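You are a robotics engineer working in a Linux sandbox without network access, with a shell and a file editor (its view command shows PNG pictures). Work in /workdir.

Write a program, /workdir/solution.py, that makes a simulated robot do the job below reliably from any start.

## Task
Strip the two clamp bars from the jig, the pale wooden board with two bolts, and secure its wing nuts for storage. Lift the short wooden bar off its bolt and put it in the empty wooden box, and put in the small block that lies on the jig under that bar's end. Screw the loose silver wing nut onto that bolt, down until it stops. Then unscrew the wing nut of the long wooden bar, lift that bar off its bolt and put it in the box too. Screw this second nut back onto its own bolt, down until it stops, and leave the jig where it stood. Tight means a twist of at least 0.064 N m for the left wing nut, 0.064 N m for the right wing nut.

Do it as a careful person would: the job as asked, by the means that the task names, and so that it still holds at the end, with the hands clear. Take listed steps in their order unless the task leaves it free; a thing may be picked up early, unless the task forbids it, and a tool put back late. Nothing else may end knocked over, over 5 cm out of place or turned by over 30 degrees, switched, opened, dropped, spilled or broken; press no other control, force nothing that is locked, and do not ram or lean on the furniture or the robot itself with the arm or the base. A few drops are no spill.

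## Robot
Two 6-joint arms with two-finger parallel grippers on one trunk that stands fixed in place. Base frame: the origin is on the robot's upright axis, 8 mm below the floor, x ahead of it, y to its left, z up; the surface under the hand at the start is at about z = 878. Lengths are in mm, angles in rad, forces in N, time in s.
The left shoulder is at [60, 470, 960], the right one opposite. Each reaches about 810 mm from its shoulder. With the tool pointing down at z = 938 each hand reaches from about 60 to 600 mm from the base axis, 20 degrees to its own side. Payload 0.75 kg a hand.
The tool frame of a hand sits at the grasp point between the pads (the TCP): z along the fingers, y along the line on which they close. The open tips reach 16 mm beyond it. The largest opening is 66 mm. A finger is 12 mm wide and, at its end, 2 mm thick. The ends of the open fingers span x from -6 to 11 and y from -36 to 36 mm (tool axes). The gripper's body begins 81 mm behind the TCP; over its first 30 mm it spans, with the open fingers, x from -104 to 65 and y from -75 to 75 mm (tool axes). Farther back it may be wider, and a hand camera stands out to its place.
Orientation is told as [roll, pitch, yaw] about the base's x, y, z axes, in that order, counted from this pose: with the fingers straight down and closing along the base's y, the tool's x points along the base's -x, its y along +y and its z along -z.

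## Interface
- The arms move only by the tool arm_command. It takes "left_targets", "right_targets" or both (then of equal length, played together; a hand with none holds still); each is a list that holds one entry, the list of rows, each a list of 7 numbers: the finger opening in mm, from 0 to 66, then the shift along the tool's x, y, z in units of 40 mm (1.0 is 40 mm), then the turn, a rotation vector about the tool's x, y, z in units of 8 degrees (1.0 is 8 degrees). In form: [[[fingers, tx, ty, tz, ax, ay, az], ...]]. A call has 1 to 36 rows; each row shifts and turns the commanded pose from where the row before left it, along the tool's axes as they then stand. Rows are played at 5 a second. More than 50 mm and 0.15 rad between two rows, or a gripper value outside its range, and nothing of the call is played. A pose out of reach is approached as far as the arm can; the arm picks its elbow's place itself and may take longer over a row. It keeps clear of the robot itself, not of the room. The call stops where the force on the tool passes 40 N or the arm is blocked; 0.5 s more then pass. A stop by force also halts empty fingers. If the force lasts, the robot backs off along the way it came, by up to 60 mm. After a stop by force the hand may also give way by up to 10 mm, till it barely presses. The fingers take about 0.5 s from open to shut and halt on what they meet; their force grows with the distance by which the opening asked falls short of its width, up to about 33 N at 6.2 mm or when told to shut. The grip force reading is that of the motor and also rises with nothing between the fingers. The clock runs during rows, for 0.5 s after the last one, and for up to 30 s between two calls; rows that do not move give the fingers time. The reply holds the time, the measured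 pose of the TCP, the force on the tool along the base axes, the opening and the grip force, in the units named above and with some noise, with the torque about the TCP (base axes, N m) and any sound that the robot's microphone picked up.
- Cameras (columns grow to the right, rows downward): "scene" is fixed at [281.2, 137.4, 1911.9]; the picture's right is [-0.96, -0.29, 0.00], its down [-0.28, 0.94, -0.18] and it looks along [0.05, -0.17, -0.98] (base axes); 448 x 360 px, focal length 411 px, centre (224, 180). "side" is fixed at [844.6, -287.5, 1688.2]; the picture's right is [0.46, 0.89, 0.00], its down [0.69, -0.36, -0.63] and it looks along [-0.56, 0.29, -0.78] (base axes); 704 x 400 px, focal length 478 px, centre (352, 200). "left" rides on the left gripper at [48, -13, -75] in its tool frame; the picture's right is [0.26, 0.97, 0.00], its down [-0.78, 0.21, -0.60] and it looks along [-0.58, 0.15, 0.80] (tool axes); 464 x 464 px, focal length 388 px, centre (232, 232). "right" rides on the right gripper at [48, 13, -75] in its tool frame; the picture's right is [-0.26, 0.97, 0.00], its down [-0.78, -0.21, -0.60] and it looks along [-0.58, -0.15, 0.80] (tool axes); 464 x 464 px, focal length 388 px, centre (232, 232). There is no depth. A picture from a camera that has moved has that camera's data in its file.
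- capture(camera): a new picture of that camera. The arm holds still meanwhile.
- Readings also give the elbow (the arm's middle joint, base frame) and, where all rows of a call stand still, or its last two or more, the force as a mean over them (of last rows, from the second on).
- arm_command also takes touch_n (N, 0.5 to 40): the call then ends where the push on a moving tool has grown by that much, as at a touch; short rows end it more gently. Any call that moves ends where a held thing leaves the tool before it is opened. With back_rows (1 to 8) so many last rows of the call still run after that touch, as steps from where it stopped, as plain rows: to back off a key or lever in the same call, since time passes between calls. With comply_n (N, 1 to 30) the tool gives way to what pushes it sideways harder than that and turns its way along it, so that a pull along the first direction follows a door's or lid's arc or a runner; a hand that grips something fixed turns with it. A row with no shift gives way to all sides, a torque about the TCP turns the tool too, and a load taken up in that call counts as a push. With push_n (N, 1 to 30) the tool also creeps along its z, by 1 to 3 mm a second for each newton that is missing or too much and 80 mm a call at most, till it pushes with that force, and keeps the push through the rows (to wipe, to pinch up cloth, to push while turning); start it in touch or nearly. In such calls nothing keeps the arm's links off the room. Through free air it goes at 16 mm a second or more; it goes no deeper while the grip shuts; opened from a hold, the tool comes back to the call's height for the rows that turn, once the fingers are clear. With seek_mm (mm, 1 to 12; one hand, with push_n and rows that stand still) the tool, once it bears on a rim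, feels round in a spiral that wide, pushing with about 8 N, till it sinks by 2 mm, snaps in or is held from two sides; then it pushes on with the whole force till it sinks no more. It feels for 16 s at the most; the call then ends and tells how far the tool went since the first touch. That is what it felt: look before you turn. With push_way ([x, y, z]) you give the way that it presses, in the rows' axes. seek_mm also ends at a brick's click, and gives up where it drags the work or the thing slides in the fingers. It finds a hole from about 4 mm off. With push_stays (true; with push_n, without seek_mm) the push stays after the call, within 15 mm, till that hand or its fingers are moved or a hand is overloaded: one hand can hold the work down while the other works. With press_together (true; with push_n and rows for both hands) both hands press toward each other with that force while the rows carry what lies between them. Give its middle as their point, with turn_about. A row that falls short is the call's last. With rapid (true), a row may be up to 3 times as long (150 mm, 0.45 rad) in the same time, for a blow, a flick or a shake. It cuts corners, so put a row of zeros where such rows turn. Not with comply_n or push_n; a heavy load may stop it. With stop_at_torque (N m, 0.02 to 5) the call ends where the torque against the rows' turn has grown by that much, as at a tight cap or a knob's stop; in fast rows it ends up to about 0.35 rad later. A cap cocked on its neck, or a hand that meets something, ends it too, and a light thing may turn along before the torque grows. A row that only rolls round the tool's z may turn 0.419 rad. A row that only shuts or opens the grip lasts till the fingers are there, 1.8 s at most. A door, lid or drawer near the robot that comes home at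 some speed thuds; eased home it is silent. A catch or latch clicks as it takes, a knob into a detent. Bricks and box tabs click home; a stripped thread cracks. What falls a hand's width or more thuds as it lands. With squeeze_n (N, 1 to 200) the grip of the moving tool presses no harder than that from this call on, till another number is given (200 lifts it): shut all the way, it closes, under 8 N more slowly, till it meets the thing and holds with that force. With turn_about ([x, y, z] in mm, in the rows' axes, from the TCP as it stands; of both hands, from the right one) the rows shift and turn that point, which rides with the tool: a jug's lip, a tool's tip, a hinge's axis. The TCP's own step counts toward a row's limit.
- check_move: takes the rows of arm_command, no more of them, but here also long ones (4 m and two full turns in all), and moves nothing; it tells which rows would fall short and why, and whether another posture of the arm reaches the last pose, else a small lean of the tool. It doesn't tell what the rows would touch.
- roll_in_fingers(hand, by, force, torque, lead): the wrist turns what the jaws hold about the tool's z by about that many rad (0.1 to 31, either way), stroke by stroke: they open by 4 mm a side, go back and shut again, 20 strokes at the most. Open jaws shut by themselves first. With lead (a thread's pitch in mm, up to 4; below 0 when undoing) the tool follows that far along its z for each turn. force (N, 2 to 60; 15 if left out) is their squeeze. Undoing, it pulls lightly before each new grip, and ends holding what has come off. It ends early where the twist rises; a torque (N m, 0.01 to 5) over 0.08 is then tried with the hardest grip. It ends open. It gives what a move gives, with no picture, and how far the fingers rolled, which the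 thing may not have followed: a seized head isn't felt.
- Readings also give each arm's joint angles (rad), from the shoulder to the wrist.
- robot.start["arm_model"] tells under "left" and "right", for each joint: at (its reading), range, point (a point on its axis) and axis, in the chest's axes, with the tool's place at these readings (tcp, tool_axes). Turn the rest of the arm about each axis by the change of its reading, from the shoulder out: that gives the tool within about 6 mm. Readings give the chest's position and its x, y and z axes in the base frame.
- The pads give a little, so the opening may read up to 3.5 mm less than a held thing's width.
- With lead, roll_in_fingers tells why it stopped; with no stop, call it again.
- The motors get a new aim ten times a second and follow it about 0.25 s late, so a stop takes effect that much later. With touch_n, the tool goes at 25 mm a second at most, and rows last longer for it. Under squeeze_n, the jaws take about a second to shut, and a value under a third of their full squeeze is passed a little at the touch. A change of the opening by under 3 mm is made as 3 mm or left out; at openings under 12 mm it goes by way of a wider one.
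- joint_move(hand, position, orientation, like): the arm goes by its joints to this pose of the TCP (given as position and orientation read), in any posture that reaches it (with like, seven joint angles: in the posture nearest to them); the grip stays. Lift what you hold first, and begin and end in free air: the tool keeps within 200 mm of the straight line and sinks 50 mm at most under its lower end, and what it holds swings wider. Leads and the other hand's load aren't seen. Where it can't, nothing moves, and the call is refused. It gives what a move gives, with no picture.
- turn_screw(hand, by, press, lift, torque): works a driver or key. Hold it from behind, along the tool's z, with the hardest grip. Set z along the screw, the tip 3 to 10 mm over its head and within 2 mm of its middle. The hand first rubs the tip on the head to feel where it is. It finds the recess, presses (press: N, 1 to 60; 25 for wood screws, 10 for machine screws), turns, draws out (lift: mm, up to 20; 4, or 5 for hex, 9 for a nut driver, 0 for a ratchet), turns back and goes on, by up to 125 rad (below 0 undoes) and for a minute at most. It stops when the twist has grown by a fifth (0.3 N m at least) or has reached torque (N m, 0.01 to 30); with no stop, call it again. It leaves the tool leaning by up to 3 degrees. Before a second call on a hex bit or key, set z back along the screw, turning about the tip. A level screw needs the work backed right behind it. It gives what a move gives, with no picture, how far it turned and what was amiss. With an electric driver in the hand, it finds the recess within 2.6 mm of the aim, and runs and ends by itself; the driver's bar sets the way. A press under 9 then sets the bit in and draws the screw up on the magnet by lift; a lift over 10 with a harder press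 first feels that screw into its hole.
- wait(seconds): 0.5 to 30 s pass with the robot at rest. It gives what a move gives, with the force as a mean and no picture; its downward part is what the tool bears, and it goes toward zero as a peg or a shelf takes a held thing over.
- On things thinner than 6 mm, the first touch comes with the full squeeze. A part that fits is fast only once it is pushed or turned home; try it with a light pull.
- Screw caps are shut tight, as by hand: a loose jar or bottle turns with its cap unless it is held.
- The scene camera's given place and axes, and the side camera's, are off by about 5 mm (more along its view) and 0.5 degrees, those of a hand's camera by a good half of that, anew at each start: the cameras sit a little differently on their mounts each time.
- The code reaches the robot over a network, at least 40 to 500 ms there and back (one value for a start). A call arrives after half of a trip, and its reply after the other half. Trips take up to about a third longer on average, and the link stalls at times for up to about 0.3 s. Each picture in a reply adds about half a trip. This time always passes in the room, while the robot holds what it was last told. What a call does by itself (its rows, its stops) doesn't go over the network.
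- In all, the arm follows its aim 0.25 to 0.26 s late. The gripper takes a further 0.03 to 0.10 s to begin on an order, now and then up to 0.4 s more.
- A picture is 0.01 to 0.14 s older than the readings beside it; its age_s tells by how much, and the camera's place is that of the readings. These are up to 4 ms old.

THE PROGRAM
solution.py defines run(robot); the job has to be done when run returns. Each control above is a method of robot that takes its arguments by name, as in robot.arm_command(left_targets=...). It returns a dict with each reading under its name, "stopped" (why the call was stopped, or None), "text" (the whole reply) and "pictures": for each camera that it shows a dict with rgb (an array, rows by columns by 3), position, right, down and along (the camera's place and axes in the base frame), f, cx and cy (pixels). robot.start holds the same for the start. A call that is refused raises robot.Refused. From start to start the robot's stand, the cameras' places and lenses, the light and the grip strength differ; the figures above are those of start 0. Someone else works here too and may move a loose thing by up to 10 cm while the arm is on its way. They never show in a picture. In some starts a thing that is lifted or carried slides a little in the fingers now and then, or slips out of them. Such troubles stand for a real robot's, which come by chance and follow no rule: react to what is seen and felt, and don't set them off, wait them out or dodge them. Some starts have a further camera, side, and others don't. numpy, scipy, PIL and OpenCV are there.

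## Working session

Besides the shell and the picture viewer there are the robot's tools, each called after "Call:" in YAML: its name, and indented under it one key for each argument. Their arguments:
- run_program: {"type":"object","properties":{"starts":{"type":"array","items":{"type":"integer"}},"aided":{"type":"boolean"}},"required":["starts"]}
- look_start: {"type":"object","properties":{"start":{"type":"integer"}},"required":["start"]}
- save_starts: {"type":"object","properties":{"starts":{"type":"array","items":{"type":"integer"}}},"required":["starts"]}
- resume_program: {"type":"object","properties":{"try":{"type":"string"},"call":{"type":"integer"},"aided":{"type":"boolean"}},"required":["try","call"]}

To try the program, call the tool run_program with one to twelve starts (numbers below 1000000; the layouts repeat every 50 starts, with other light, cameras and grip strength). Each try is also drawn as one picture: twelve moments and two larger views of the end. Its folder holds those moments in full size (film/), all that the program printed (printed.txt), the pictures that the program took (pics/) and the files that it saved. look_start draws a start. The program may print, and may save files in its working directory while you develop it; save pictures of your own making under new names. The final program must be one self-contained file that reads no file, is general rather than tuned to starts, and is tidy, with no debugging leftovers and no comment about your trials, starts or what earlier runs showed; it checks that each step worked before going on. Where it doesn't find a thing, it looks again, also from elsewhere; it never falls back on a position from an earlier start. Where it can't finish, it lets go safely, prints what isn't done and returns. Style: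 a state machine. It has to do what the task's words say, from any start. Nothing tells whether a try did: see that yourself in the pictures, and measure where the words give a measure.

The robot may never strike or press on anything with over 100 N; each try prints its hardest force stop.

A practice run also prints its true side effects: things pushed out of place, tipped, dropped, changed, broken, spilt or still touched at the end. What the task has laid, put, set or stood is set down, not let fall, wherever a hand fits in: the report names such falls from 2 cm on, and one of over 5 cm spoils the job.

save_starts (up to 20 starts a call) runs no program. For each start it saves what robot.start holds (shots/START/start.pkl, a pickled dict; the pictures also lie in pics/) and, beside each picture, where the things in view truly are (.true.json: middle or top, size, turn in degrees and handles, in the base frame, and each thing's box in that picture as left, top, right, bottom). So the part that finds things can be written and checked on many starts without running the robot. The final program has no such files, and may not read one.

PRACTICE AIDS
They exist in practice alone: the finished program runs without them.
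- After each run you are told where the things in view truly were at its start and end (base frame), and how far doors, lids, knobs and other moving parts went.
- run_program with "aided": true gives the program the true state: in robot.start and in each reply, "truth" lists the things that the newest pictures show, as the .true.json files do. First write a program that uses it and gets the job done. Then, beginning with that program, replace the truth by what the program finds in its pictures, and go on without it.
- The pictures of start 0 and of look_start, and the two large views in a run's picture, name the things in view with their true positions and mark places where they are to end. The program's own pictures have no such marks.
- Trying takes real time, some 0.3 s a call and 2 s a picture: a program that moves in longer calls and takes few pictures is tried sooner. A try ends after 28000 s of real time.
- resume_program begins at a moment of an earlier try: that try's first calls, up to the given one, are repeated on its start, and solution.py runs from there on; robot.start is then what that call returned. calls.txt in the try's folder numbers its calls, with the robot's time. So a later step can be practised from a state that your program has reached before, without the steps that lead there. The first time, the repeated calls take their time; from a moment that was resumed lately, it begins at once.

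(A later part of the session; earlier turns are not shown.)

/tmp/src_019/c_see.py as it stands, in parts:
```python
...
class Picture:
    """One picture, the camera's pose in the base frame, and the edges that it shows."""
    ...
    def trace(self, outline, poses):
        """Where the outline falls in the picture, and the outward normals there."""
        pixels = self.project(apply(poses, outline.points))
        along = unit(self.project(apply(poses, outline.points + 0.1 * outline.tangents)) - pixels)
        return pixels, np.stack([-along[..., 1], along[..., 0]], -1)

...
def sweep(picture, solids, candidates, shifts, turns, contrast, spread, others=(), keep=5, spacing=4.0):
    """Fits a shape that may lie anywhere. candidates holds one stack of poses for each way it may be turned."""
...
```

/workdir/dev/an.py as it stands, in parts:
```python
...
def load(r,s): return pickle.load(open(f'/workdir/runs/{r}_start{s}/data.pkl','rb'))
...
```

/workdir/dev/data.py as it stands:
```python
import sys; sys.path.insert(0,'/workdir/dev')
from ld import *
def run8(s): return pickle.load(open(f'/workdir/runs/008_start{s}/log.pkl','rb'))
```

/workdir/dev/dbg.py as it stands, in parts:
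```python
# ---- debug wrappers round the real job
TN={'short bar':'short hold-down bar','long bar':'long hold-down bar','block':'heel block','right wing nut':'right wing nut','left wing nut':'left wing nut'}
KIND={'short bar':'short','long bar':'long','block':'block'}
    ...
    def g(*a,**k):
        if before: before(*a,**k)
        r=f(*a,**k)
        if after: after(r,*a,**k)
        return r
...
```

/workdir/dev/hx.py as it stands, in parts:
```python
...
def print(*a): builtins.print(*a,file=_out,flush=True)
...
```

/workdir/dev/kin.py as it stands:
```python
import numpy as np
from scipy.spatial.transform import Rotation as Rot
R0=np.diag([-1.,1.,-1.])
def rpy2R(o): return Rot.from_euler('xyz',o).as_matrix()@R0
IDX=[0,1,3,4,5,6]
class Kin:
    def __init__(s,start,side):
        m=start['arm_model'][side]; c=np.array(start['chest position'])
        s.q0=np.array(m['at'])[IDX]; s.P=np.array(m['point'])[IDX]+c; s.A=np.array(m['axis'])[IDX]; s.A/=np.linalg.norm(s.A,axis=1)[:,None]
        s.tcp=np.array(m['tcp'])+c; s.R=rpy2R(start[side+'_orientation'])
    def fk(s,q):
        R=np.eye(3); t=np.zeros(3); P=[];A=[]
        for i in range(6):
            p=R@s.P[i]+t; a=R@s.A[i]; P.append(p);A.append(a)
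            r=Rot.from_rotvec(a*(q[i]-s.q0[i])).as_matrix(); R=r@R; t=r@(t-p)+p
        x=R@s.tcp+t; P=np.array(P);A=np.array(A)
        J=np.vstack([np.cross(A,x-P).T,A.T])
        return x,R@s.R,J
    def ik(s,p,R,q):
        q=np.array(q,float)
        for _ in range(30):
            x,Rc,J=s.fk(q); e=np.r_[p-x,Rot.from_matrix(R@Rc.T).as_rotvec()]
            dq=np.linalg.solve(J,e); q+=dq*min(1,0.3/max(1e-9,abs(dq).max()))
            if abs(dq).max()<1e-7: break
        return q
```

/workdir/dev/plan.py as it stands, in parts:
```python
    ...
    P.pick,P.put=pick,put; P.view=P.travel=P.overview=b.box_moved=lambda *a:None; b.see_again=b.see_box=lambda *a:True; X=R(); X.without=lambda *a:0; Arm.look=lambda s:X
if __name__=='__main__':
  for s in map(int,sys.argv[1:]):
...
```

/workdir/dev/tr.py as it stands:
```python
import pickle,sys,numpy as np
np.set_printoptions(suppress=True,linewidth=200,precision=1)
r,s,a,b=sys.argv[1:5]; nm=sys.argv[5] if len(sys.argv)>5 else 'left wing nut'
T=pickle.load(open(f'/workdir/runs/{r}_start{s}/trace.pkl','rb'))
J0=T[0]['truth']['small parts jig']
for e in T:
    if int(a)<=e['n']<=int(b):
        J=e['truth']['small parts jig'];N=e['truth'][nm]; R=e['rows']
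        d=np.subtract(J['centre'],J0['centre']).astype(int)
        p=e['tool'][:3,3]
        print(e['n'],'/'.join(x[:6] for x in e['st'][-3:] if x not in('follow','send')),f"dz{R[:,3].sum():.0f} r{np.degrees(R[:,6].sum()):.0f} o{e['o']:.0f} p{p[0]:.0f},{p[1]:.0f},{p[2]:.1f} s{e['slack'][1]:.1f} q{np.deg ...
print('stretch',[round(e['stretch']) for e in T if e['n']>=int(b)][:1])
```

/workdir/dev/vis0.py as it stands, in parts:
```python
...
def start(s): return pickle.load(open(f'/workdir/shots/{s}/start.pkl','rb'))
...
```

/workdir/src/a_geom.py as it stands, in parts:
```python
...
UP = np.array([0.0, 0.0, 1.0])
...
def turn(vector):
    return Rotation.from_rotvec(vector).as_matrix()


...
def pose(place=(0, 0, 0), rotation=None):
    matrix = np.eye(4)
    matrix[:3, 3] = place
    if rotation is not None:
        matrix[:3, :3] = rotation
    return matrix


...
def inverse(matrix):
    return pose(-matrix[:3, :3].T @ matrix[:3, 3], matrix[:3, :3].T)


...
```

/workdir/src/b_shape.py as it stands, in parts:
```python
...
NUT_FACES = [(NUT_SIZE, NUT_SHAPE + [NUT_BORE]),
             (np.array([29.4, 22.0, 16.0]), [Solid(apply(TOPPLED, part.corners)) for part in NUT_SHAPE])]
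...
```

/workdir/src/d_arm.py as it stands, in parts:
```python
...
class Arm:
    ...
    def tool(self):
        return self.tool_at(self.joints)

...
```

View /tmp/a.png

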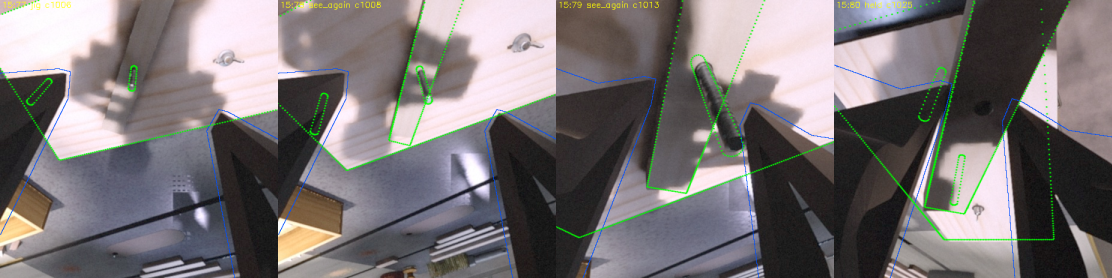

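```bash
cd /workdir/dev; cat vw.py | head -20; cat > h1.py <<'E'
from plan import *
import glob,pickle
def pic(e):
    P=Picture(dict(rgb=cv2.imdecode(e['png'],1),f=e['f'],cx=0,cy=0,right=e['camera'][:3,0],down=e['camera'][:3,1],along=e['camera'][:3,2],position=e['camera'][:3,3])); P.centre=P.size/2-.5; P.covered=cv2.imdecode(e['cov'],0); return P
if __name__=='__main__':
  for f in sorted(glob.glob('/workdir/runs/02[89]_*/log.pkl')):
    L=pickle.load(open(f,'rb')); TR=pickle.load(open(f.replace('log','trace'),'rb'))
    for i,e in enumerate(L):
        if e['tag'].startswith('held') and e['items'][-1][1]=='nut':
            n=int(e['tag'].split('c')[-1]); t=[x for x in TR if x['n']<=n][-1]; tool=t['tool']; P=pic(e); g=e['items'][-1][0]
            N=min((e['truth'][k] for k in('left wing nut','right wing nut')),key=lambda N:np.linalg.norm(N['centre']-g[:3,3]-UP*8))
            held=inverse(tool)@g; 
            base=pose((0,0,held[2,3]),turn(UP*(np.pi/2))@np.diag([1,-1,-1.]))
            pv=pose(UP*(held[2,3]-11.4))
            c=[np.array([tool@pose((x,0,z))@pv@pose(rotation=turn([0,a,0]))@inverse(pv)@base for x in np.arange(-4,5,1.5) for z in np.arange(-4.5,5,1.5)]) for a in np.arange(-.7,.71,.1)]
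            F=sweep(P,NUT_FACES[0][1],c,(.5,1,1),(.06,.03,.05),.05,2,keep=5,spacing=3)
            h=inverse(tool)@F[0].pose
            print(f[14:-8].replace('_start',':'),i,'T',N['tilt'],'old %.0f'%np.degrees(np.arccos(g[2,2])),held[:2,3].round(1),'new %.0f'%np.degrees(np.arccos(F[0].pose[2,2])),h[:3,3].round(1),np.degrees(h[:2,2]).round(),'%.2f %.2f'%(F[0].merit,F[0].support))
E
python h1.py | sed 's/  */ /g'
```

```text
from eng import *
def logs(run,s): return pickle.load(open(glob.glob(f'/workdir/runs/{run}_start{s}/log.pkl')[0],'rb'))
def topic(x):
    rgb=x['rgb'] if 'rgb' in x else cv2.imdecode(x['png'],1)
    P=Picture(dict(rgb=rgb,f=x['f'],cx=rgb.shape[1]/2,cy=rgb.shape[0]/2,right=[1,0,0],down=[0,1,0],along=[0,0,1],position=[0,0,0])); P.camera=x['camera']; P.covered=x['covered'] if 'covered' in x else cv2.imdecode(x['cov'],0); return P
slab=lambda s:slab_faces(s)[0][1]
SH=dict(nut1=NUT_FACES[1][1],short1=slab_faces(SHORT_BAR_SIZE)[1][1],long1=slab_faces(LONG_BAR_SIZE)[1][1],block1=slab_faces(BLOCK_SIZE)[1][1],jig=JIG_SHAPE,nut=NUT_SHAPE+[NUT_BORE],box=BOX_SHAPE,short=slab(SHORT_BAR_SIZE),long=slab(LONG_BAR_SIZE),block=slab(BLOCK_SIZE))
if __name__=='__main__':
    ims=[]; cols=int(sys.argv[1]); sc=float(sys.argv[2])
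    for a in sys.argv[3:]:
        run,s,sel=a.split(':'); L=logs(run,s)
        for i in (range(len(L)) if sel=='' else eval(f'list(np.r_[{sel.replace("~",":")}])')):
            x=L[i]; im=show(topic(x),[(T,SH[k]) for T,k in x['items']],text=f'{s}:{i%len(L)} {x["tag"]}'); im=cv2.copyMakeBorder(im,0,464,0,464,0); ims.append(im[:464,:464])
    mont(ims,'/tmp/a.png',cols,sc)
028:0 34 T 4 old 4 [ 0.2 -0.2] new 4 [-0.1 -0.3 18.8] [ 0. -0.] 0.46 0.76
028:0 51 T 3 old 5 [ 0.8 -0.2] new 3 [ 0.1 0.2 17.2] [-2. -0.] 0.39 0.57
028:0 68 T 6 old 6 [-0.8 0.2] new 6 [-0.5 0.1 20. ] [0. 1.] 0.41 0.65
028:15 36 T 6 old 6 [0.3 0. ] new 6 [-0.3 -0.2 21. ] [0. 0.] 0.43 0.69
028:2 39 T 5 old 4 [-0.5 -0.3] new 4 [-0.8 -0.4 21.9] [-1. 0.] 0.38 0.54
028:2 42 T 5 old 5 [0.4 0.1] new 5 [-0.1 0.3 24.4] [0. 0.] 0.43 0.68
028:2 61 T 4 old 5 [ 1.1 -0.5] new 6 [ 0.6 -0.4 21.9] [ 2. -1.] 0.44 0.72
028:2 75 T 6 old 6 [-0.6 0.1] new 6 [-1. 0.2 19.5] [0. 1.] 0.45 0.69
028:20 35 T 5 old 7 [ 3.6 -0.1] new 8 [ 2.7 0.2 18.8] [-16. 0.] 0.42 0.51
028:20 38 T 6 old 5 [-0.8 -0. ] new 6 [-0.8 -0. 18.9] [0. 1.] 0.41 0.65
028:20 57 T 10 old 6 [-0.4 1.2] new 6 [-0.9 1.4 16.1] [ 1. -2.] 0.37 0.60
028:20 71 T 6 old 6 [-1.7 -0.4] new 6 [-1.5 -0.4 18.9] [1. 2.] 0.43 0.69
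028:23 34 T 6 old 5 [-0.7 -0.1] new 5 [-0.7 -0.1 22. ] [-0. -0.] 0.42 0.62
028:23 54 T 5 old 4 [ 2.4 -0.7] new 6 [ 3.6 -1.1 18.8] [-1. 2.] 0.43 0.67
028:23 55 T 4 old 5 [ 2. -0.7] new 37 [ 7.5 0.3 13.7] [-39. 0.] 0.12 0.46
028:23 56 T 4 old 4 [ 2. -0.7] new 36 [ 5. 0.5 15.4] [-39. 0.] 0.14 0.46
028:23 57 T 4 old 4 [ 2. -0.7] new 34 [ 5. 0.7 13.6] [-37. -0.] 0.13 0.44
028:30 42 T 5 old 5 [-0.6 0.1] new 5 [-1.4 0.4 19.1] [-0. -0.] 0.42 0.63
028:30 60 T 3 old 5 [ 1.5 -0.1] new 4 [ 1. 0. 22.9] [1. 0.] 0.45 0.66
028:30 78 T 5 old 5 [-0.3 0.1] new 5 [-0.6 0.1 18.8] [-0. 0.] 0.46 0.70
028:35 34 T 5 old 5 [-1.8 -0.2] new 5 [-2. -0.3 22.5] [-1. 0.] 0.39 0.59
028:35 54 T 5 old 6 [-0.8 -0.4] new 6 [-0.7 -0.4 13.5] [0. 0.] 0.42 0.69
028:35 55 T 3 old 4 [-1.1 -0.4] new 45 [-12.7 -0.2 10. ] [38. -0.] 0.08 0.29
028:35 56 T 4 old 3 [-1.1 -0.4] new 42 [-12.8 0.2 8.6] [36. 0.] 0.08 0.30
028:7 36 T 15 old 4 [1.2 0. ] new 13 [-3.6 -0.9 15.6] [4. 1.] 0.23 0.44
028:7 39 T 6 old 2 [0.2 1.1] new 2 [ 0.1 1.2 18.7] [ 4. -3.] 0.35 0.54
029:15 37 T 6 old 6 [0.1 0.2] new 6 [-0.3 0. 20. ] [ 0. -0.] 0.42 0.69
029:15 39 T 5 old 4 [0.9 0.2] new 4 [-0.1 -0.1 23.5] [1. 0.] 0.42 0.69
029:15 76 T 5 old 5 [ 0.4 -0.2] new 4 [-0.5 0.1 25.3] [-1. 1.] 0.36 0.53
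029:2 39 T 4 old 4 [-0.6 -0.2] new 4 [-1. -0.2 20.1] [ 0. -1.] 0.37 0.56
029:2 45 T 5 old 5 [0.6 0.1] new 5 [ 0.2 0.3 23.2] [0. 0.] 0.42 0.65
029:2 47 T 5 old 5 [ 0.6 -0.2] new 5 [ 0.2 0. 22.3] [0. 0.] 0.44 0.66
029:2 66 T 9 old 6 [-1.1 0.7] new 7 [-0.8 0.7 15.8] [ 1. -2.] 0.41 0.62
029:2 85 T 6 old 6 [ 0. -0.5] new 6 [-0.2 -0.4 19.7] [-0. 1.] 0.46 0.70
029:2 87 T 6 old 6 [ 0.3 -0.2] new 6 [ 0.3 -0.2 18.5] [-0. 1.] 0.46 0.70
029:23 38 T 5 old 5 [-0.9 -0.1] new 5 [-1.5 -0.2 19.1] [-0. -0.] 0.44 0.68
029:23 40 T 6 old 5 [-0.9 0.1] new 5 [-1.5 -0. 19.9] [-0. -1.] 0.44 0.65
029:7 43 T 4 old 5 [0.9 0.1] new 4 [ 0.3 0.3 20. ] [-9. 1.] 0.39 0.68
029:7 49 T 5 old 5 [0.4 0.1] new 5 [-0.2 0.3 21.7] [-0. 0.] 0.43 0.68
029:7 51 T 5 old 5 [ 0.2 -0.2] new 5 [-0.1 -0.1 21.4] [-0. 0.] 0.44 0.70
029:7 74 T 5 old 6 [5.8 0.2] new 4 [ 5.1 0.7 15.7] [-1. -2.] 0.37 0.58
029:7 100 T 30 old 5 [0.5 0.5] new 7 [-1.8 -1.3 29.8] [9. 0.] 0.22 0.36
029:7 101 T 24 old 4 [ 0.4 -0. ] new 23 [-4.6 -0.5 23.6] [18. 0.] 0.19 0.31
029:7 108 T 20 old 5 [-1. -1.8] new 7 [-3.4 -0.6 23.2] [0. 3.] 0.29 0.43
029:7 110 T 20 old 6 [-2. -2.5] new 6 [-4. -0.4 28.7] [1. 2.] 0.30 0.45
029:7 113 T 31 old 6 [-2.3 -2.6] new 25 [-10.2 -1.5 28.5] [28. -2.] 0.26 0.42
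029:7 114 T 24 old 9 [-4.1 -2.5] new 31 [-9.4 -0.8 26.7] [30. 0.] 0.23 0.35
029:7 121 T 5 old 5 [-0.3 0.4] new 5 [-0.6 0.5 27.9] [0. 1.] 0.43 0.73
029:7 123 T 5 old 5 [ 0.5 -0.3] new 5 [-0.1 -0. 22.8] [-0. 0.] 0.43 0.70
029:7 126 T 7 old 7 [ 1. -0.3] new 7 [ 0.5 -0.1 20.9] [-3. -0.] 0.41 0.65
029:7 128 T 7 old 7 [1.4 0.1] new 7 [ 0.9 0.4 21. ] [-3. 0.] 0.40 0.69
```

```bash
cd /workdir/dev; python tr.py 029 7 886 900 | grep -v brace; python tr.py 029 7 986 1004 | grep -v brace; python -c "
from eng import *
print(np.round(start(0)['arm_model']['left']['range'],2).tolist())"; grep -m1 'joint 5' ../runs/029_start11/out.txt | cut -c60-260
```

```text
886 pick/lower/ease dz-5 r0 o46 p491,268,921.5 s1.0 q22.87 f1 J11,13,0 y-11 t5 N485,277,889 t5
887 lower/trim dz0 r-0 o46 p491,269,921.5 s0.4 q22.88 f0 J11,13,0 y-11 t5 N485,277,889 t5
888 lower/trim dz-0 r0 o46 p492,269,921.7 s0.4 q22.87 f4 J11,13,0 y-11 t5 N485,277,889 t5
889 take/pick/grip dz0 r0 o28 p492,269,921.7 s0.4 q22.85 f2 J11,13,0 y-11 t5 N485,278,890 t5
890 go/move dz-89 r0 o28 p492,269,995.7 s0.4 q19.02 f-8 J11,13,0 y-11 t5 N486,278,964 t5
891 go/move dz22 r33 o28 p465,172,991.4 s-1.0 q25.01 f-4 J11,13,0 y-11 t5 N458,181,959 t4
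897 hover/move dz-12 r0 o28 p465,171,990.4 s1.0 q24.86 f3 J11,13,0 y-11 t5 N458,180,958 t4
986 go/move dz-91 r0 o28 p446,195,996.8 s0.4 q18.61 f-8 J18,9,0 y-13 t5 N439,203,963 t5
987 go/move dz24 r1 o28 p470,168,990.3 s-1.0 q26.41 f-6 J18,9,0 y-13 t5 N463,177,957 t4
992 hover/move dz-14 r-0 o28 p470,167,990.3 s1.0 q26.32 f0 J18,9,0 y-13 t5 N463,176,957 t5
[[-3.05, 3.05], [-1.82, 1.22], [0.0, 0.0], [0.03, 3.11], [-3.05, 3.05], [-1.83, 2.2], [-3.05, 3.05]]
s the arm can: row 20 (row 20: joint 5 at its end (1 is at the shoulder); short by 6.0 mm and 0.035 rad)']Traceback (most recent call last):
  File "/workdir/dev/tr.py", line 11, in <module>
    print(e['n'],'/'.join(x[:6] for x in e['st'][-3:] if x not in('follow','send')),f"dz{R[:,3].sum():.0f} r{np.degrees(R[:,6].sum()):.0f} o{e['o']:.0f} p{p[0]:.0f},{p[1]:.0f},{p[2]:.1f} s{e['slack'][1]:.1f} q{np.degrees(e['q'][1]):.2f} f{e['f'][2]:.0f} J{d[0]},{d[1]},{d[2]} y{J['yaw']-J0['yaw']:.0f} t{J['tilt']} N{N['centre'][0]:.0f},{N['centre'][1]:.0f},{N['centre'][2]:.0f} t{N['tilt']}")
                                                                                         ~^^^^^
IndexError: too many indices for array: array is 1-dimensional, but 2 were indexed
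Traceback (most recent call last):
  File "/workdir/dev/tr.py", line 11, in <module>
    print(e['n'],'/'.join(x[:6] for x in e['st'][-3:] if x not in('follow','send')),f"dz{R[:,3].sum():.0f} r{np.degrees(R[:,6].sum()):.0f} o{e['o']:.0f} p{p[0]:.0f},{p[1]:.0f},{p[2]:.1f} s{e['slack'][1]:.1f} q{np.degrees(e['q'][1]):.2f} f{e['f'][2]:.0f} J{d[0]},{d[1]},{d[2]} y{J['yaw']-J0['yaw']:.0f} t{J['tilt']} N{N['centre'][0]:.0f},{N['centre'][1]:.0f},{N['centre'][2]:.0f} t{N['tilt']}")
                                                                                         ~^^^^^
IndexError: too many indices for array: array is 1-dimensional, but 2 were indexed
```

```bash
cd /workdir/dev; sed -i "s/R=e\['rows'\]/R=e['rows'].reshape(-1,7)/" tr.py; python tr.py 029 7 898 900; python tr.py 029 7 993 1003; python - <<'E'
import pickle,numpy as np
np.set_printoptions(suppress=True,precision=2)
T=pickle.load(open('/workdir/runs/029_start11/trace.pkl','rb'))
for e in T:
    if e['n'] in (283,284,285,286,290,298,299): print(e['n'],e['st'][-4:],e['q'],e['tool'][:3,2])
E
```

```text
899 screw_/put_on/gauge dz0 r-180 o26 p465,172,989.8 s-0.9 q24.91 f2 J11,13,0 y-11 t5 N459,181,958 t30
stretch [522]
994 screw_/put_on/gauge dz0 r-180 o28 p470,167,990.8 s-1.0 q26.31 f-5 J18,9,0 y-13 t5 N463,177,957 t5
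997 lower/move dz23 r0 o28 p470,163,976.3 s-1.0 q27.36 f-4 J18,9,0 y-13 t5 N463,173,949 t4
998 line_u/lower/ease dz-6 r-0 o28 p471,163,977.8 s1.0 q27.38 f0 J18,9,0 y-13 t5 N464,172,950 t5
999 lower/trim dz-0 r0 o28 p471,162,978.1 s0.4 q27.31 f1 J18,9,0 y-13 t5 N463,171,950 t5
1001 lower/move dz-10 r-0 o28 p469,163,979.0 s0.5 q26.88 f4 J18,9,0 y-13 t5 N462,173,951 t5
1002 lower/move dz16 r-0 o28 p470,163,978.9 s-0.6 q26.83 f1 J18,9,0 y-13 t5 N462,173,951 t5
1003 lower/move dz2 r-0 o28 p471,164,974.7 s1.0 q27.60 f-5 J18,9,0 y-13 t5 N463,173,947 t4
stretch [530]
283 ['pick', 'lower', 'trim', 'follow'] [ 1.2   0.49  1.51 -0.45  0.99  1.43] [ 0.49 -0.05 -0.87]
284 ['stand_up', 'take', 'pick', 'grip'] [ 1.2   0.49  1.51 -0.45  0.99  1.42] [ 0.49 -0.05 -0.87]
285 ['travel', 'go', 'move', 'follow'] [ 1.2   0.4   1.37 -0.39  1.19  1.29] [ 0.49 -0.05 -0.87]
286 ['travel', 'go', 'move', 'follow'] [0.53 0.74 0.85 0.1  2.19 0.11] [-0.49  0.33 -0.81]
290 ['put', 'settle', 'move', 'follow'] [0.51 0.87 0.82 0.12 2.19 0.06] [-0.58  0.35 -0.74]
298 ['stand_up', 'find', 'view', 'grip'] [0.53 0.05 1.51 0.12 1.57 0.02] [ 0.02 -0.01 -1.  ]
```

```bash
cd /workdir; for f in runs/02[89]_*; do echo "$(echo $f | sed 's/runs.0//;s/_start/:/') $(grep -E '^ +[0-9]+ box ' $f/out.txt | sed -E 's/^ +[0-9]+ box +//; s/m0.[0-9]+ //; s/s0\./s/; s/v0\./v/; s/\.[0-9]?//g; s/\[ */[/; s/ +/ /g; s/NO.*/NO/' | tr '\n' '|')"; done
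```

```text
28:0 s94 v10 ; m06 s09 v10 ; m06 s00 v10 [-1 -0 -1]|NO|s67 v70 [-2 -1 -1]|NO|s57 v41 [-1 6 -0]|s71 v17 [-2 1 -1]|s59 v49 [-2 -0 -0]|
28:15 s92 v10 ; m04 s01 v10 ; m08 s03 v10 [0 0 -0]|s51 v19 [1 18 -0]|s62 v66 [1 -0 -0]|NO|s55 v42 [4 3 -4]|
28:2 s88 v10 ; m04 s04 v10 ; m01 s02 v10 [-6 0 0]|s68 v26 [-4 -0 0]|s73 v71 [-5 -0 0]|s70 v29 [-4 -0 -0]|s85 v41 [-4 -0 -0]|s82 v21 [-4 -0 -0]|s67 v51 [-5 0 0]|
28:20 s88 v10 ; m09 s01 v10 ; m02 s02 v10 [0 3 1 ]|NO|NO|s62 v46 [0 1 0]|NO|s71 v59 [0 1 0]|
28:23 s83 v10 ; m02 s00 v10 ; m08 s06 v88 [-10 -0 -0]|s70 v23 [-7 0 -1]|s71 v68 [-9 -2 -0]|s78 v29 [-5 -1 -1]|s69 v40 [-6 -1 -0]|
28:30 s82 v87 ; m06 s04 v10 ; m00 s00 v10 [-4 0 -2]|NO|s68 v71 [-4 -0 -1]|s79 v26 [-2 0 -2]|s63 v45 [-3 0 -1]|NO|s63 v56 [-3 -0 -1]|
28:35 s82 v10 ; m04 s00 v10 ; m06 s05 v10 [-8 -1 -2]|s51 v21 [-6 -2 -2]|s63 v70 [-7 -2 -2]|s78 v33 [-4 -1 -3]|s63 v40 [-5 -1 -2]|
28:7 s86 v10 ; m00 s00 v10 ; m02 s04 v10 [-9 1 0]|NO|s70 v70 [-8 -0 0]|NO|s62 v45 [-5 -1 -0]|
29:11 s90 v10 ; m03 s08 v79 ; m08 s00 v10 [-1 0 0]|s63 v19 [-3 -2 -4]|s65 v80 [-0 0 0]|s80 v25 [-0 0 -0]|s72 v41 [0 0 0]|
29:15 s92 v10 ; m04 s01 v10 ; m09 s03 v10 [0 0 -0]|s51 v19 [2 16 0]|s62 v66 [1 -0 -0]|s58 v19 [2 -8 -0]|NO|
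29:2 s88 v10 ; m05 s05 v10 ; m02 s03 v10 [-6 -0 0]|s61 v25 [-4 1 0 ]|s73 v71 [-5 -1 0]|s70 v29 [-3 -0 -0]|s86 v41 [-4 -0 0]|NO|s62 v53 [-5 -0 0]|
29:23 s83 v10 ; m03 s00 v10 ; m08 s08 v88 [-10 -0 -0]|s59 v16 [-6 15 -1]|s72 v65 [-9 -1 -0]|s74 v28 [-5 -0 -1]|s45 v44 [-4 18 -0]|
29:3 s78 v10 ; m03 s08 v10 ; m06 s00 v10 [-7 -0 0]|NO|s70 v70 [-5 -1 -0]|s88 v28 [-2 -0 -2]|s58 v41 [-3 8 -1]|
29:46 s71 v10 ; m04 s08 v10 ; m05 s05 v10 [-8 1 -2 ]|s46 v16 [-1 7 5]|s65 v68 [-4 0 -0]|NO|s58 v42 [-1 0 -1]|
29:7 s86 v10 ; m00 s00 v10 ; m03 s05 v10 [-10 1 0]|s54 v17 [-6 -3 0]|s73 v78 [-8 0 0]|NO|s62 v45 [-6 -0 0]|NO|s77 v56 [-6 0 0]|
```

```bash
cd /workdir && wc -l src/*.py dev/*.py && cat src/a_geom.py src/b_shape.py
```

```text
    86 src/a_geom.py
   175 src/b_shape.py
   219 src/c_see.py
   327 src/d_arm.py
   246 src/e_bench.py
   380 src/f_move.py
   242 src/g_nuts.py
   179 src/h_job.py
    12 dev/an.py
    32 dev/ba.py
    40 dev/base0.py
   102 dev/base1.py
    12 dev/br.py
    11 dev/chk.py
     3 dev/data.py
    81 dev/dbg.py
    14 dev/e1.py
    28 dev/e2.py
    22 dev/e3.py
    22 dev/e4.py
    20 dev/e5.py
   198 dev/e6.py
    34 dev/e7.py
     7 dev/ed.py
    44 dev/eng.py
    33 dev/f1.py
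    18 dev/h1.py
    42 dev/hx.py
    25 dev/kin.py
    10 dev/lag.py
    16 dev/ld.py
    23 dev/m1.py
    27 dev/m2.py
    61 dev/m3.py
    69 dev/m4.py
    16 dev/m5.py
    22 dev/m6.py
    17 dev/m7.py
    30 dev/m8.py
    12 dev/m9.py
    17 dev/mont.py
    19 dev/n1.py
    30 dev/plan.py
    15 dev/reach.py
    15 dev/reach2.py
    17 dev/summ.py
    13 dev/t1.py
    10 dev/t2.py
    12 dev/tr.py
    30 dev/vis0.py
    14 dev/vw.py
    19 dev/x0.py
    46 dev/x1.py
    17 dev/x10.py
    47 dev/x2.py
    40 dev/x3.py
    38 dev/x4.py
    40 dev/x5.py
    37 dev/x6.py
    35 dev/x7.py
     8 dev/x8.py
    34 dev/x9.py
  3510 total
import copy
from collections import Counter
from enum import Enum
from itertools import cycle

import cv2
import numpy as np
from scipy.ndimage import map_coordinates
from scipy.spatial import ConvexHull
from scipy.spatial.transform import Rotation

# ---------------------------------------------------------------- geometry
# Lengths are in mm and angles in rad. A pose is a 4 x 4 matrix.

UP = np.array([0.0, 0.0, 1.0])


def unit(vector):
    return vector / np.maximum(np.linalg.norm(vector, axis=-1, keepdims=True), 1e-12)


def wrap(angle, period=2 * np.pi):
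    return (angle + period / 2) % period - period / 2


def turn(vector):
    return Rotation.from_rotvec(vector).as_matrix()


def turn_vector(rotation):
    return Rotation.from_matrix(rotation).as_rotvec()


def pose(place=(0, 0, 0), rotation=None):
    matrix = np.eye(4)
    matrix[:3, 3] = place
    if rotation is not None:
        matrix[:3, :3] = rotation
    return matrix


def flat_pose(x, y, z, yaw=0.0):
    return pose((x, y, z), turn(UP * yaw))


def inverse(matrix):
    return pose(-matrix[:3, :3].T @ matrix[:3, 3], matrix[:3, :3].T)


def apply(matrix, points):
    return np.asarray(points, float) @ np.swapaxes(matrix[..., :3, :3], -1, -2) + (
        matrix[:3, 3] if matrix.ndim == 2 else matrix[:, None, :3, 3])


def raised(matrix, height):
    return pose(UP * height) @ matrix


def heading(matrix):
    return np.arctan2(matrix[1, 0], matrix[0, 0])


def nudged(matrix, steps):
    """The pose after a step (shift, turn about its origin) in base axes; steps may be a stack."""
    steps = np.asarray(steps, float)
    result = np.tile(matrix, steps.shape[:-1] + (1, 1))
    result[..., :3, :3] = turn(steps[..., 3:]) @ matrix[:3, :3]
    result[..., :3, 3] += steps[..., :3]
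    return result


def gap(points, place, corners):
    """How near a set of points comes to the upright block round some corners that are given in a frame."""
    local = apply(inverse(place), points)
    return np.maximum(corners.min(0) - local, local - corners.max(0)).max(-1).min(-1)


def crossing(eyes, points):
    """The point nearest to the lines from these eyes through these points."""
    across = [np.eye(3) - np.outer(sight, sight) for sight in unit(np.subtract(points, eyes))]
    return np.linalg.solve(sum(across), sum(part @ eye for part, eye in zip(across, eyes)))


def step_between(start, end):
    return np.r_[end[:3, 3] - start[:3, 3], turn_vector(end[:3, :3] @ start[:3, :3].T)]


# ---------------------------------------------------------------- shapes

class Solid:
    """A convex part of a thing, with the edges by which a camera can know it.

    brightness is +1 where the part is brighter than what lies around it, -1 where darker and
    0 where either may be. With rim only the edges of its top count.
    """

    def __init__(self, corners, brightness=0, rim=False):
        self.corners = np.asarray(corners, float)
        self.brightness, self.rim = brightness, rim
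        hull = ConvexHull(self.corners)
        self.planes = np.unique(hull.equations.round(6), axis=0)
        ends, normals = [], []
        for face, neighbours in enumerate(hull.neighbors):
            for corner, other in enumerate(neighbours):
                pair = hull.equations[[face, other], :3]
                wanted = not rim or pair[:, 2].max() > 0.9
                if wanted and other > face and pair[0] @ pair[1] < 0.9995:
                    ends.append(np.delete(hull.simplices[face], corner))
                    normals.append(pair[np.argsort(pair[:, 2])])
        self.ends = np.array(ends, int).reshape(-1, 2)
        self.normals = np.array(normals).reshape(-1, 2, 3)
        self.sharp = (self.normals[:, 0] * self.normals[:, 1]).sum(1) < 0.6

    def shifted(self, shift):
        return Solid(self.corners + shift, self.brightness, self.rim)

    def edges_seen(self, eye):
        facing = (self.normals * (eye - self.corners[self.ends[:, 0]])[:, None]).sum(2) > 0
        return np.flatnonzero((facing[:, 0] != facing[:, 1]) | (facing.all(1) & self.sharp))

    def hides(self, points, eye):
        near = points @ self.planes[:, :3].T + self.planes[:, 3] + 0.05
        rate = (eye - points) @ self.planes[:, :3].T
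        share = -near / np.where(abs(rate) < 1e-9, 1e-9, rate)
        enter = np.where(rate < 0, share, 0).max(1).clip(0)
        leave = np.where(rate >= 0, share, 1).min(1).clip(max=1)
        return enter < leave


class Strokes:
    """Edges that are given one by one: start, end, and the way out of the part that they bound."""

    def __init__(self, strokes, brightness):
        strokes = np.asarray(strokes, float)
        self.corners = strokes[:, :2].reshape(-1, 3)
        self.ends = np.arange(len(self.corners)).reshape(-1, 2)
        self.normals = strokes[:, 2:]
        self.brightness = brightness

    def edges_seen(self, eye):
        return range(len(self.ends))

    def hides(self, points, eye):
        return np.zeros(len(points), bool)


def cuboid(centre, size):
    signs = np.array([[x, y, z] for x in (-1, 1) for y in (-1, 1) for z in (-1, 1)])
    return np.asarray(centre, float) + signs * np.asarray(size) / 2


def lathed(profile, centre=(0, 0, 0), sides=20):
    angles = np.arange(sides) * 2 * np.pi / sides
    return np.array([[radius * np.cos(a), radius * np.sin(a), z]
                     for radius, z in profile for a in angles]) + centre


class Outline:
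    """Points along the edges of a thing that can be seen from one place, in the thing's frame."""

    def __init__(self, solids, eye, spacing, others=()):
        rows = []
        for number, solid in enumerate(solids):
            for edge in solid.edges_seen(eye):
                first, last = solid.ends[edge]
                start, end = solid.corners[first], solid.corners[last]
                span = np.linalg.norm(np.cross(end - start, unit(eye - start)))
                count = max(1, round(span / spacing))
                for share in (np.arange(count) + 0.5) / count:
                    rows.append([*(start + share * (end - start)), *unit(end - start),
                                 *solid.normals[edge, 0], solid.brightness, min(1, span / spacing),
                                 number, first, last, share])
        rows = np.array(rows).reshape(-1, 15)
        for solid in solids:
            rows = rows[~solid.hides(rows[:, :3], eye)]
        for relation, other in others:
            for solid in other:
                rows = rows[~solid.hides(apply(relation, rows[:, :3]), apply(relation, eye))]
        self.rows = rows
        self.points, self.tangents, outward = rows[:, :3], rows[:, 3:6], rows[:, 6:9]
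        self.tangents *= np.sign((np.cross(self.tangents, outward) * (self.points - eye)).sum(1))[:, None]
        self.brightness, self.weights = rows[:, 9], rows[:, 10]


# The jig's frame lies in the middle of the board's top: x away from the robot, y to its left.
# The board rests on its near edge and on a runner, so it slopes.
BOARD_SIZE = np.array([185.0, 356.0, 9.0])
BOARD_ON_TABLE = pose((0, 0, 16.8), turn([0, -np.radians(4.6), 0]))
BOLTS = {"left": np.array([-4.6, -34.7, 0.0]), "right": np.array([-18.0, -132.8, 0.0])}
BOLT_HEIGHT, PITCH = 54.9, 1.27
THREAD_TOP, THREAD_END = 54.0, 27.5     # the heights between which a nut runs
BOARD = Solid(cuboid((0, 0, -BOARD_SIZE[2] / 2), BOARD_SIZE), brightness=1, rim=True)
BOLT_SHAPES = {side: Solid(lathed([(3.17, 0), (3.17, BOLT_HEIGHT - 0.9), (2.3, BOLT_HEIGHT)], foot))
               for side, foot in BOLTS.items()}
JIG_SHAPE = [BOARD, *BOLT_SHAPES.values()]
JIG_FROM_BOLT = {side: [part.shifted(-foot - UP * BOLT_HEIGHT) for part in JIG_SHAPE] for side, foot in BOLTS.items()}

# The frames of the loose things lie in the middle of their undersides.
BOX_SIZE, BOX_WALL, BOX_FLOOR = np.array([140.0, 240.0, 60.0]), 7.0, 5.0
BOX_SHAPE = [Solid(cuboid(np.r_[side * (BOX_SIZE[:2] - BOX_WALL) / 2, BOX_SIZE[2] / 2],
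                          np.where(np.r_[side, 0] == 0, BOX_SIZE, BOX_WALL)), brightness=1, rim=True)
             for side in np.array([(1, 0), (-1, 0), (0, 1), (0, -1)])]
SHORT_BAR_SIZE = np.array([104.8, 27.0, 12.0])
LONG_BAR_SIZE = np.array([171.5, 27.0, 12.0])
BLOCK_SIZE = np.array([36.0, 21.0, 14.0])
NUT_SIZE = np.array([29.4, 17.4, 16.0])
WING = [(6.1, 1.5), (10.4, 4.1), (14.7, 11.4), (14.4, 14.5), (13.3, 15.9), (10.0, 14.9), (4.8, 8.6)]
NUT_SHAPE = [Solid(lathed([(8.7, 0.6), (8.7, 1.4)]), rim=True), Solid(lathed([(6.5, 1.4), (4.55, 8.5)]))] + [
    Solid([(side * radius, y, z) for radius, z in WING for y in (-1.0, 1.0)]) for side in (-1, 1)]
BORE = lathed([(3.1, 8.5)], sides=12)
NUT_BORE = Strokes(np.stack([BORE, np.roll(BORE, 1, 0), BORE * (1, 1, 0)], 1), brightness=-1)
TOPPLED = pose((0, -8.0, 8.3), turn([-np.radians(118), 0, 0]))      # a nut that rests on its rim and its wings
NUT_FACES = [(NUT_SIZE, NUT_SHAPE + [NUT_BORE]),
             (np.array([29.4, 22.0, 16.0]), [Solid(apply(TOPPLED, part.corners)) for part in NUT_SHAPE])]


def slab_faces(size):
    """The size and shape of a slab as it lies flat, and as it stands on its edge."""
    return [(sides, [Solid(cuboid((0, 0, sides[2] / 2), sides))]) for sides in (size, size[[0, 2, 1]])]


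# The gripper, in the tool's frame.
FINGERTIP = 16.0
FROM_FINGERTIP = pose((-3, 0, -FINGERTIP))      # the tool's frame, from the middle of the shut fingertips
TURNING_HAND = 110.0                            # how far from its axis the gripper's body reaches


def finger_edges(opening):
    strokes = []
    for side in (-1, 1):
        back, front, outer = (np.array([x, side * (opening / 2 + y), FINGERTIP])
                              for x, y in ((-1.7, 0.05), (8.0, 0.0), (8.05, 2.35)))
        inner_way, outer_way = np.array([-0.364, side * 0.101, -1]), np.array([0.204, side * 0.429, -1])
        strokes += [(back + (1.4, 0, 0), front - (1.4, 0, 0), (0, -side, 0)),
                    (back + 1.5 * inner_way, back + 45 * inner_way, (0, -side, 0)),
                    (outer + 1.5 * outer_way, outer + 22 * outer_way, (1, side, 1))]
    return [Strokes(strokes, brightness=-1)]


def finger_bodies(opening):
    blade = [(-2.7, -1, 17), (9, -1, 17), (9, 3.4, 17), (-28, 5.5, -55), (24, 5.5, -55), (24, 34, -55), (-28, 34, -55)]
    root = [(14, 10, -8), (28, 4, -40), (30, 40, -30), (0, 40, -30)]
    return [(np.array(part) + (0, opening / 2, 0)) * (1, side, 1) for side in (-1, 1) for part in (blade, root)]


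def hand_points(opening):
    """Points on the fingers and on the front of the gripper's body, to judge its clearance by."""
    fingers = [(x, side * (opening / 2 + y), FINGERTIP - back) for back in (0, 6, 13, 21, 30, 40, 50, 62)
               for x in np.linspace(-1.7 - 0.364 * back, 8 + 0.204 * back, 2 + back // 18)
               for y in (0.1 * back, 2.35 + 0.43 * back) for side in (-1, 1)]
    rail = [(x, y, -76) for x in (-30, 30) for y in range(-80, 81, 20)]
    ends = [(x, y, -68) for x in (-110, -92, -74, 52, 70) for y in (-27, -9, 9, 27)]
    return np.array(fingers + rail + ends, float)


def camera_mount(side):
    mirror = 1 if side == "right" else -1
    axes = np.array([[-0.2565 * mirror, 0.9665, 0], [-0.7757, -0.205 * mirror, -0.5968],
                     [-0.577, -0.1535 * mirror, 0.802]]).T
    return pose((48, 13 * mirror, -75), Rotation.from_matrix(axes).as_matrix())
```

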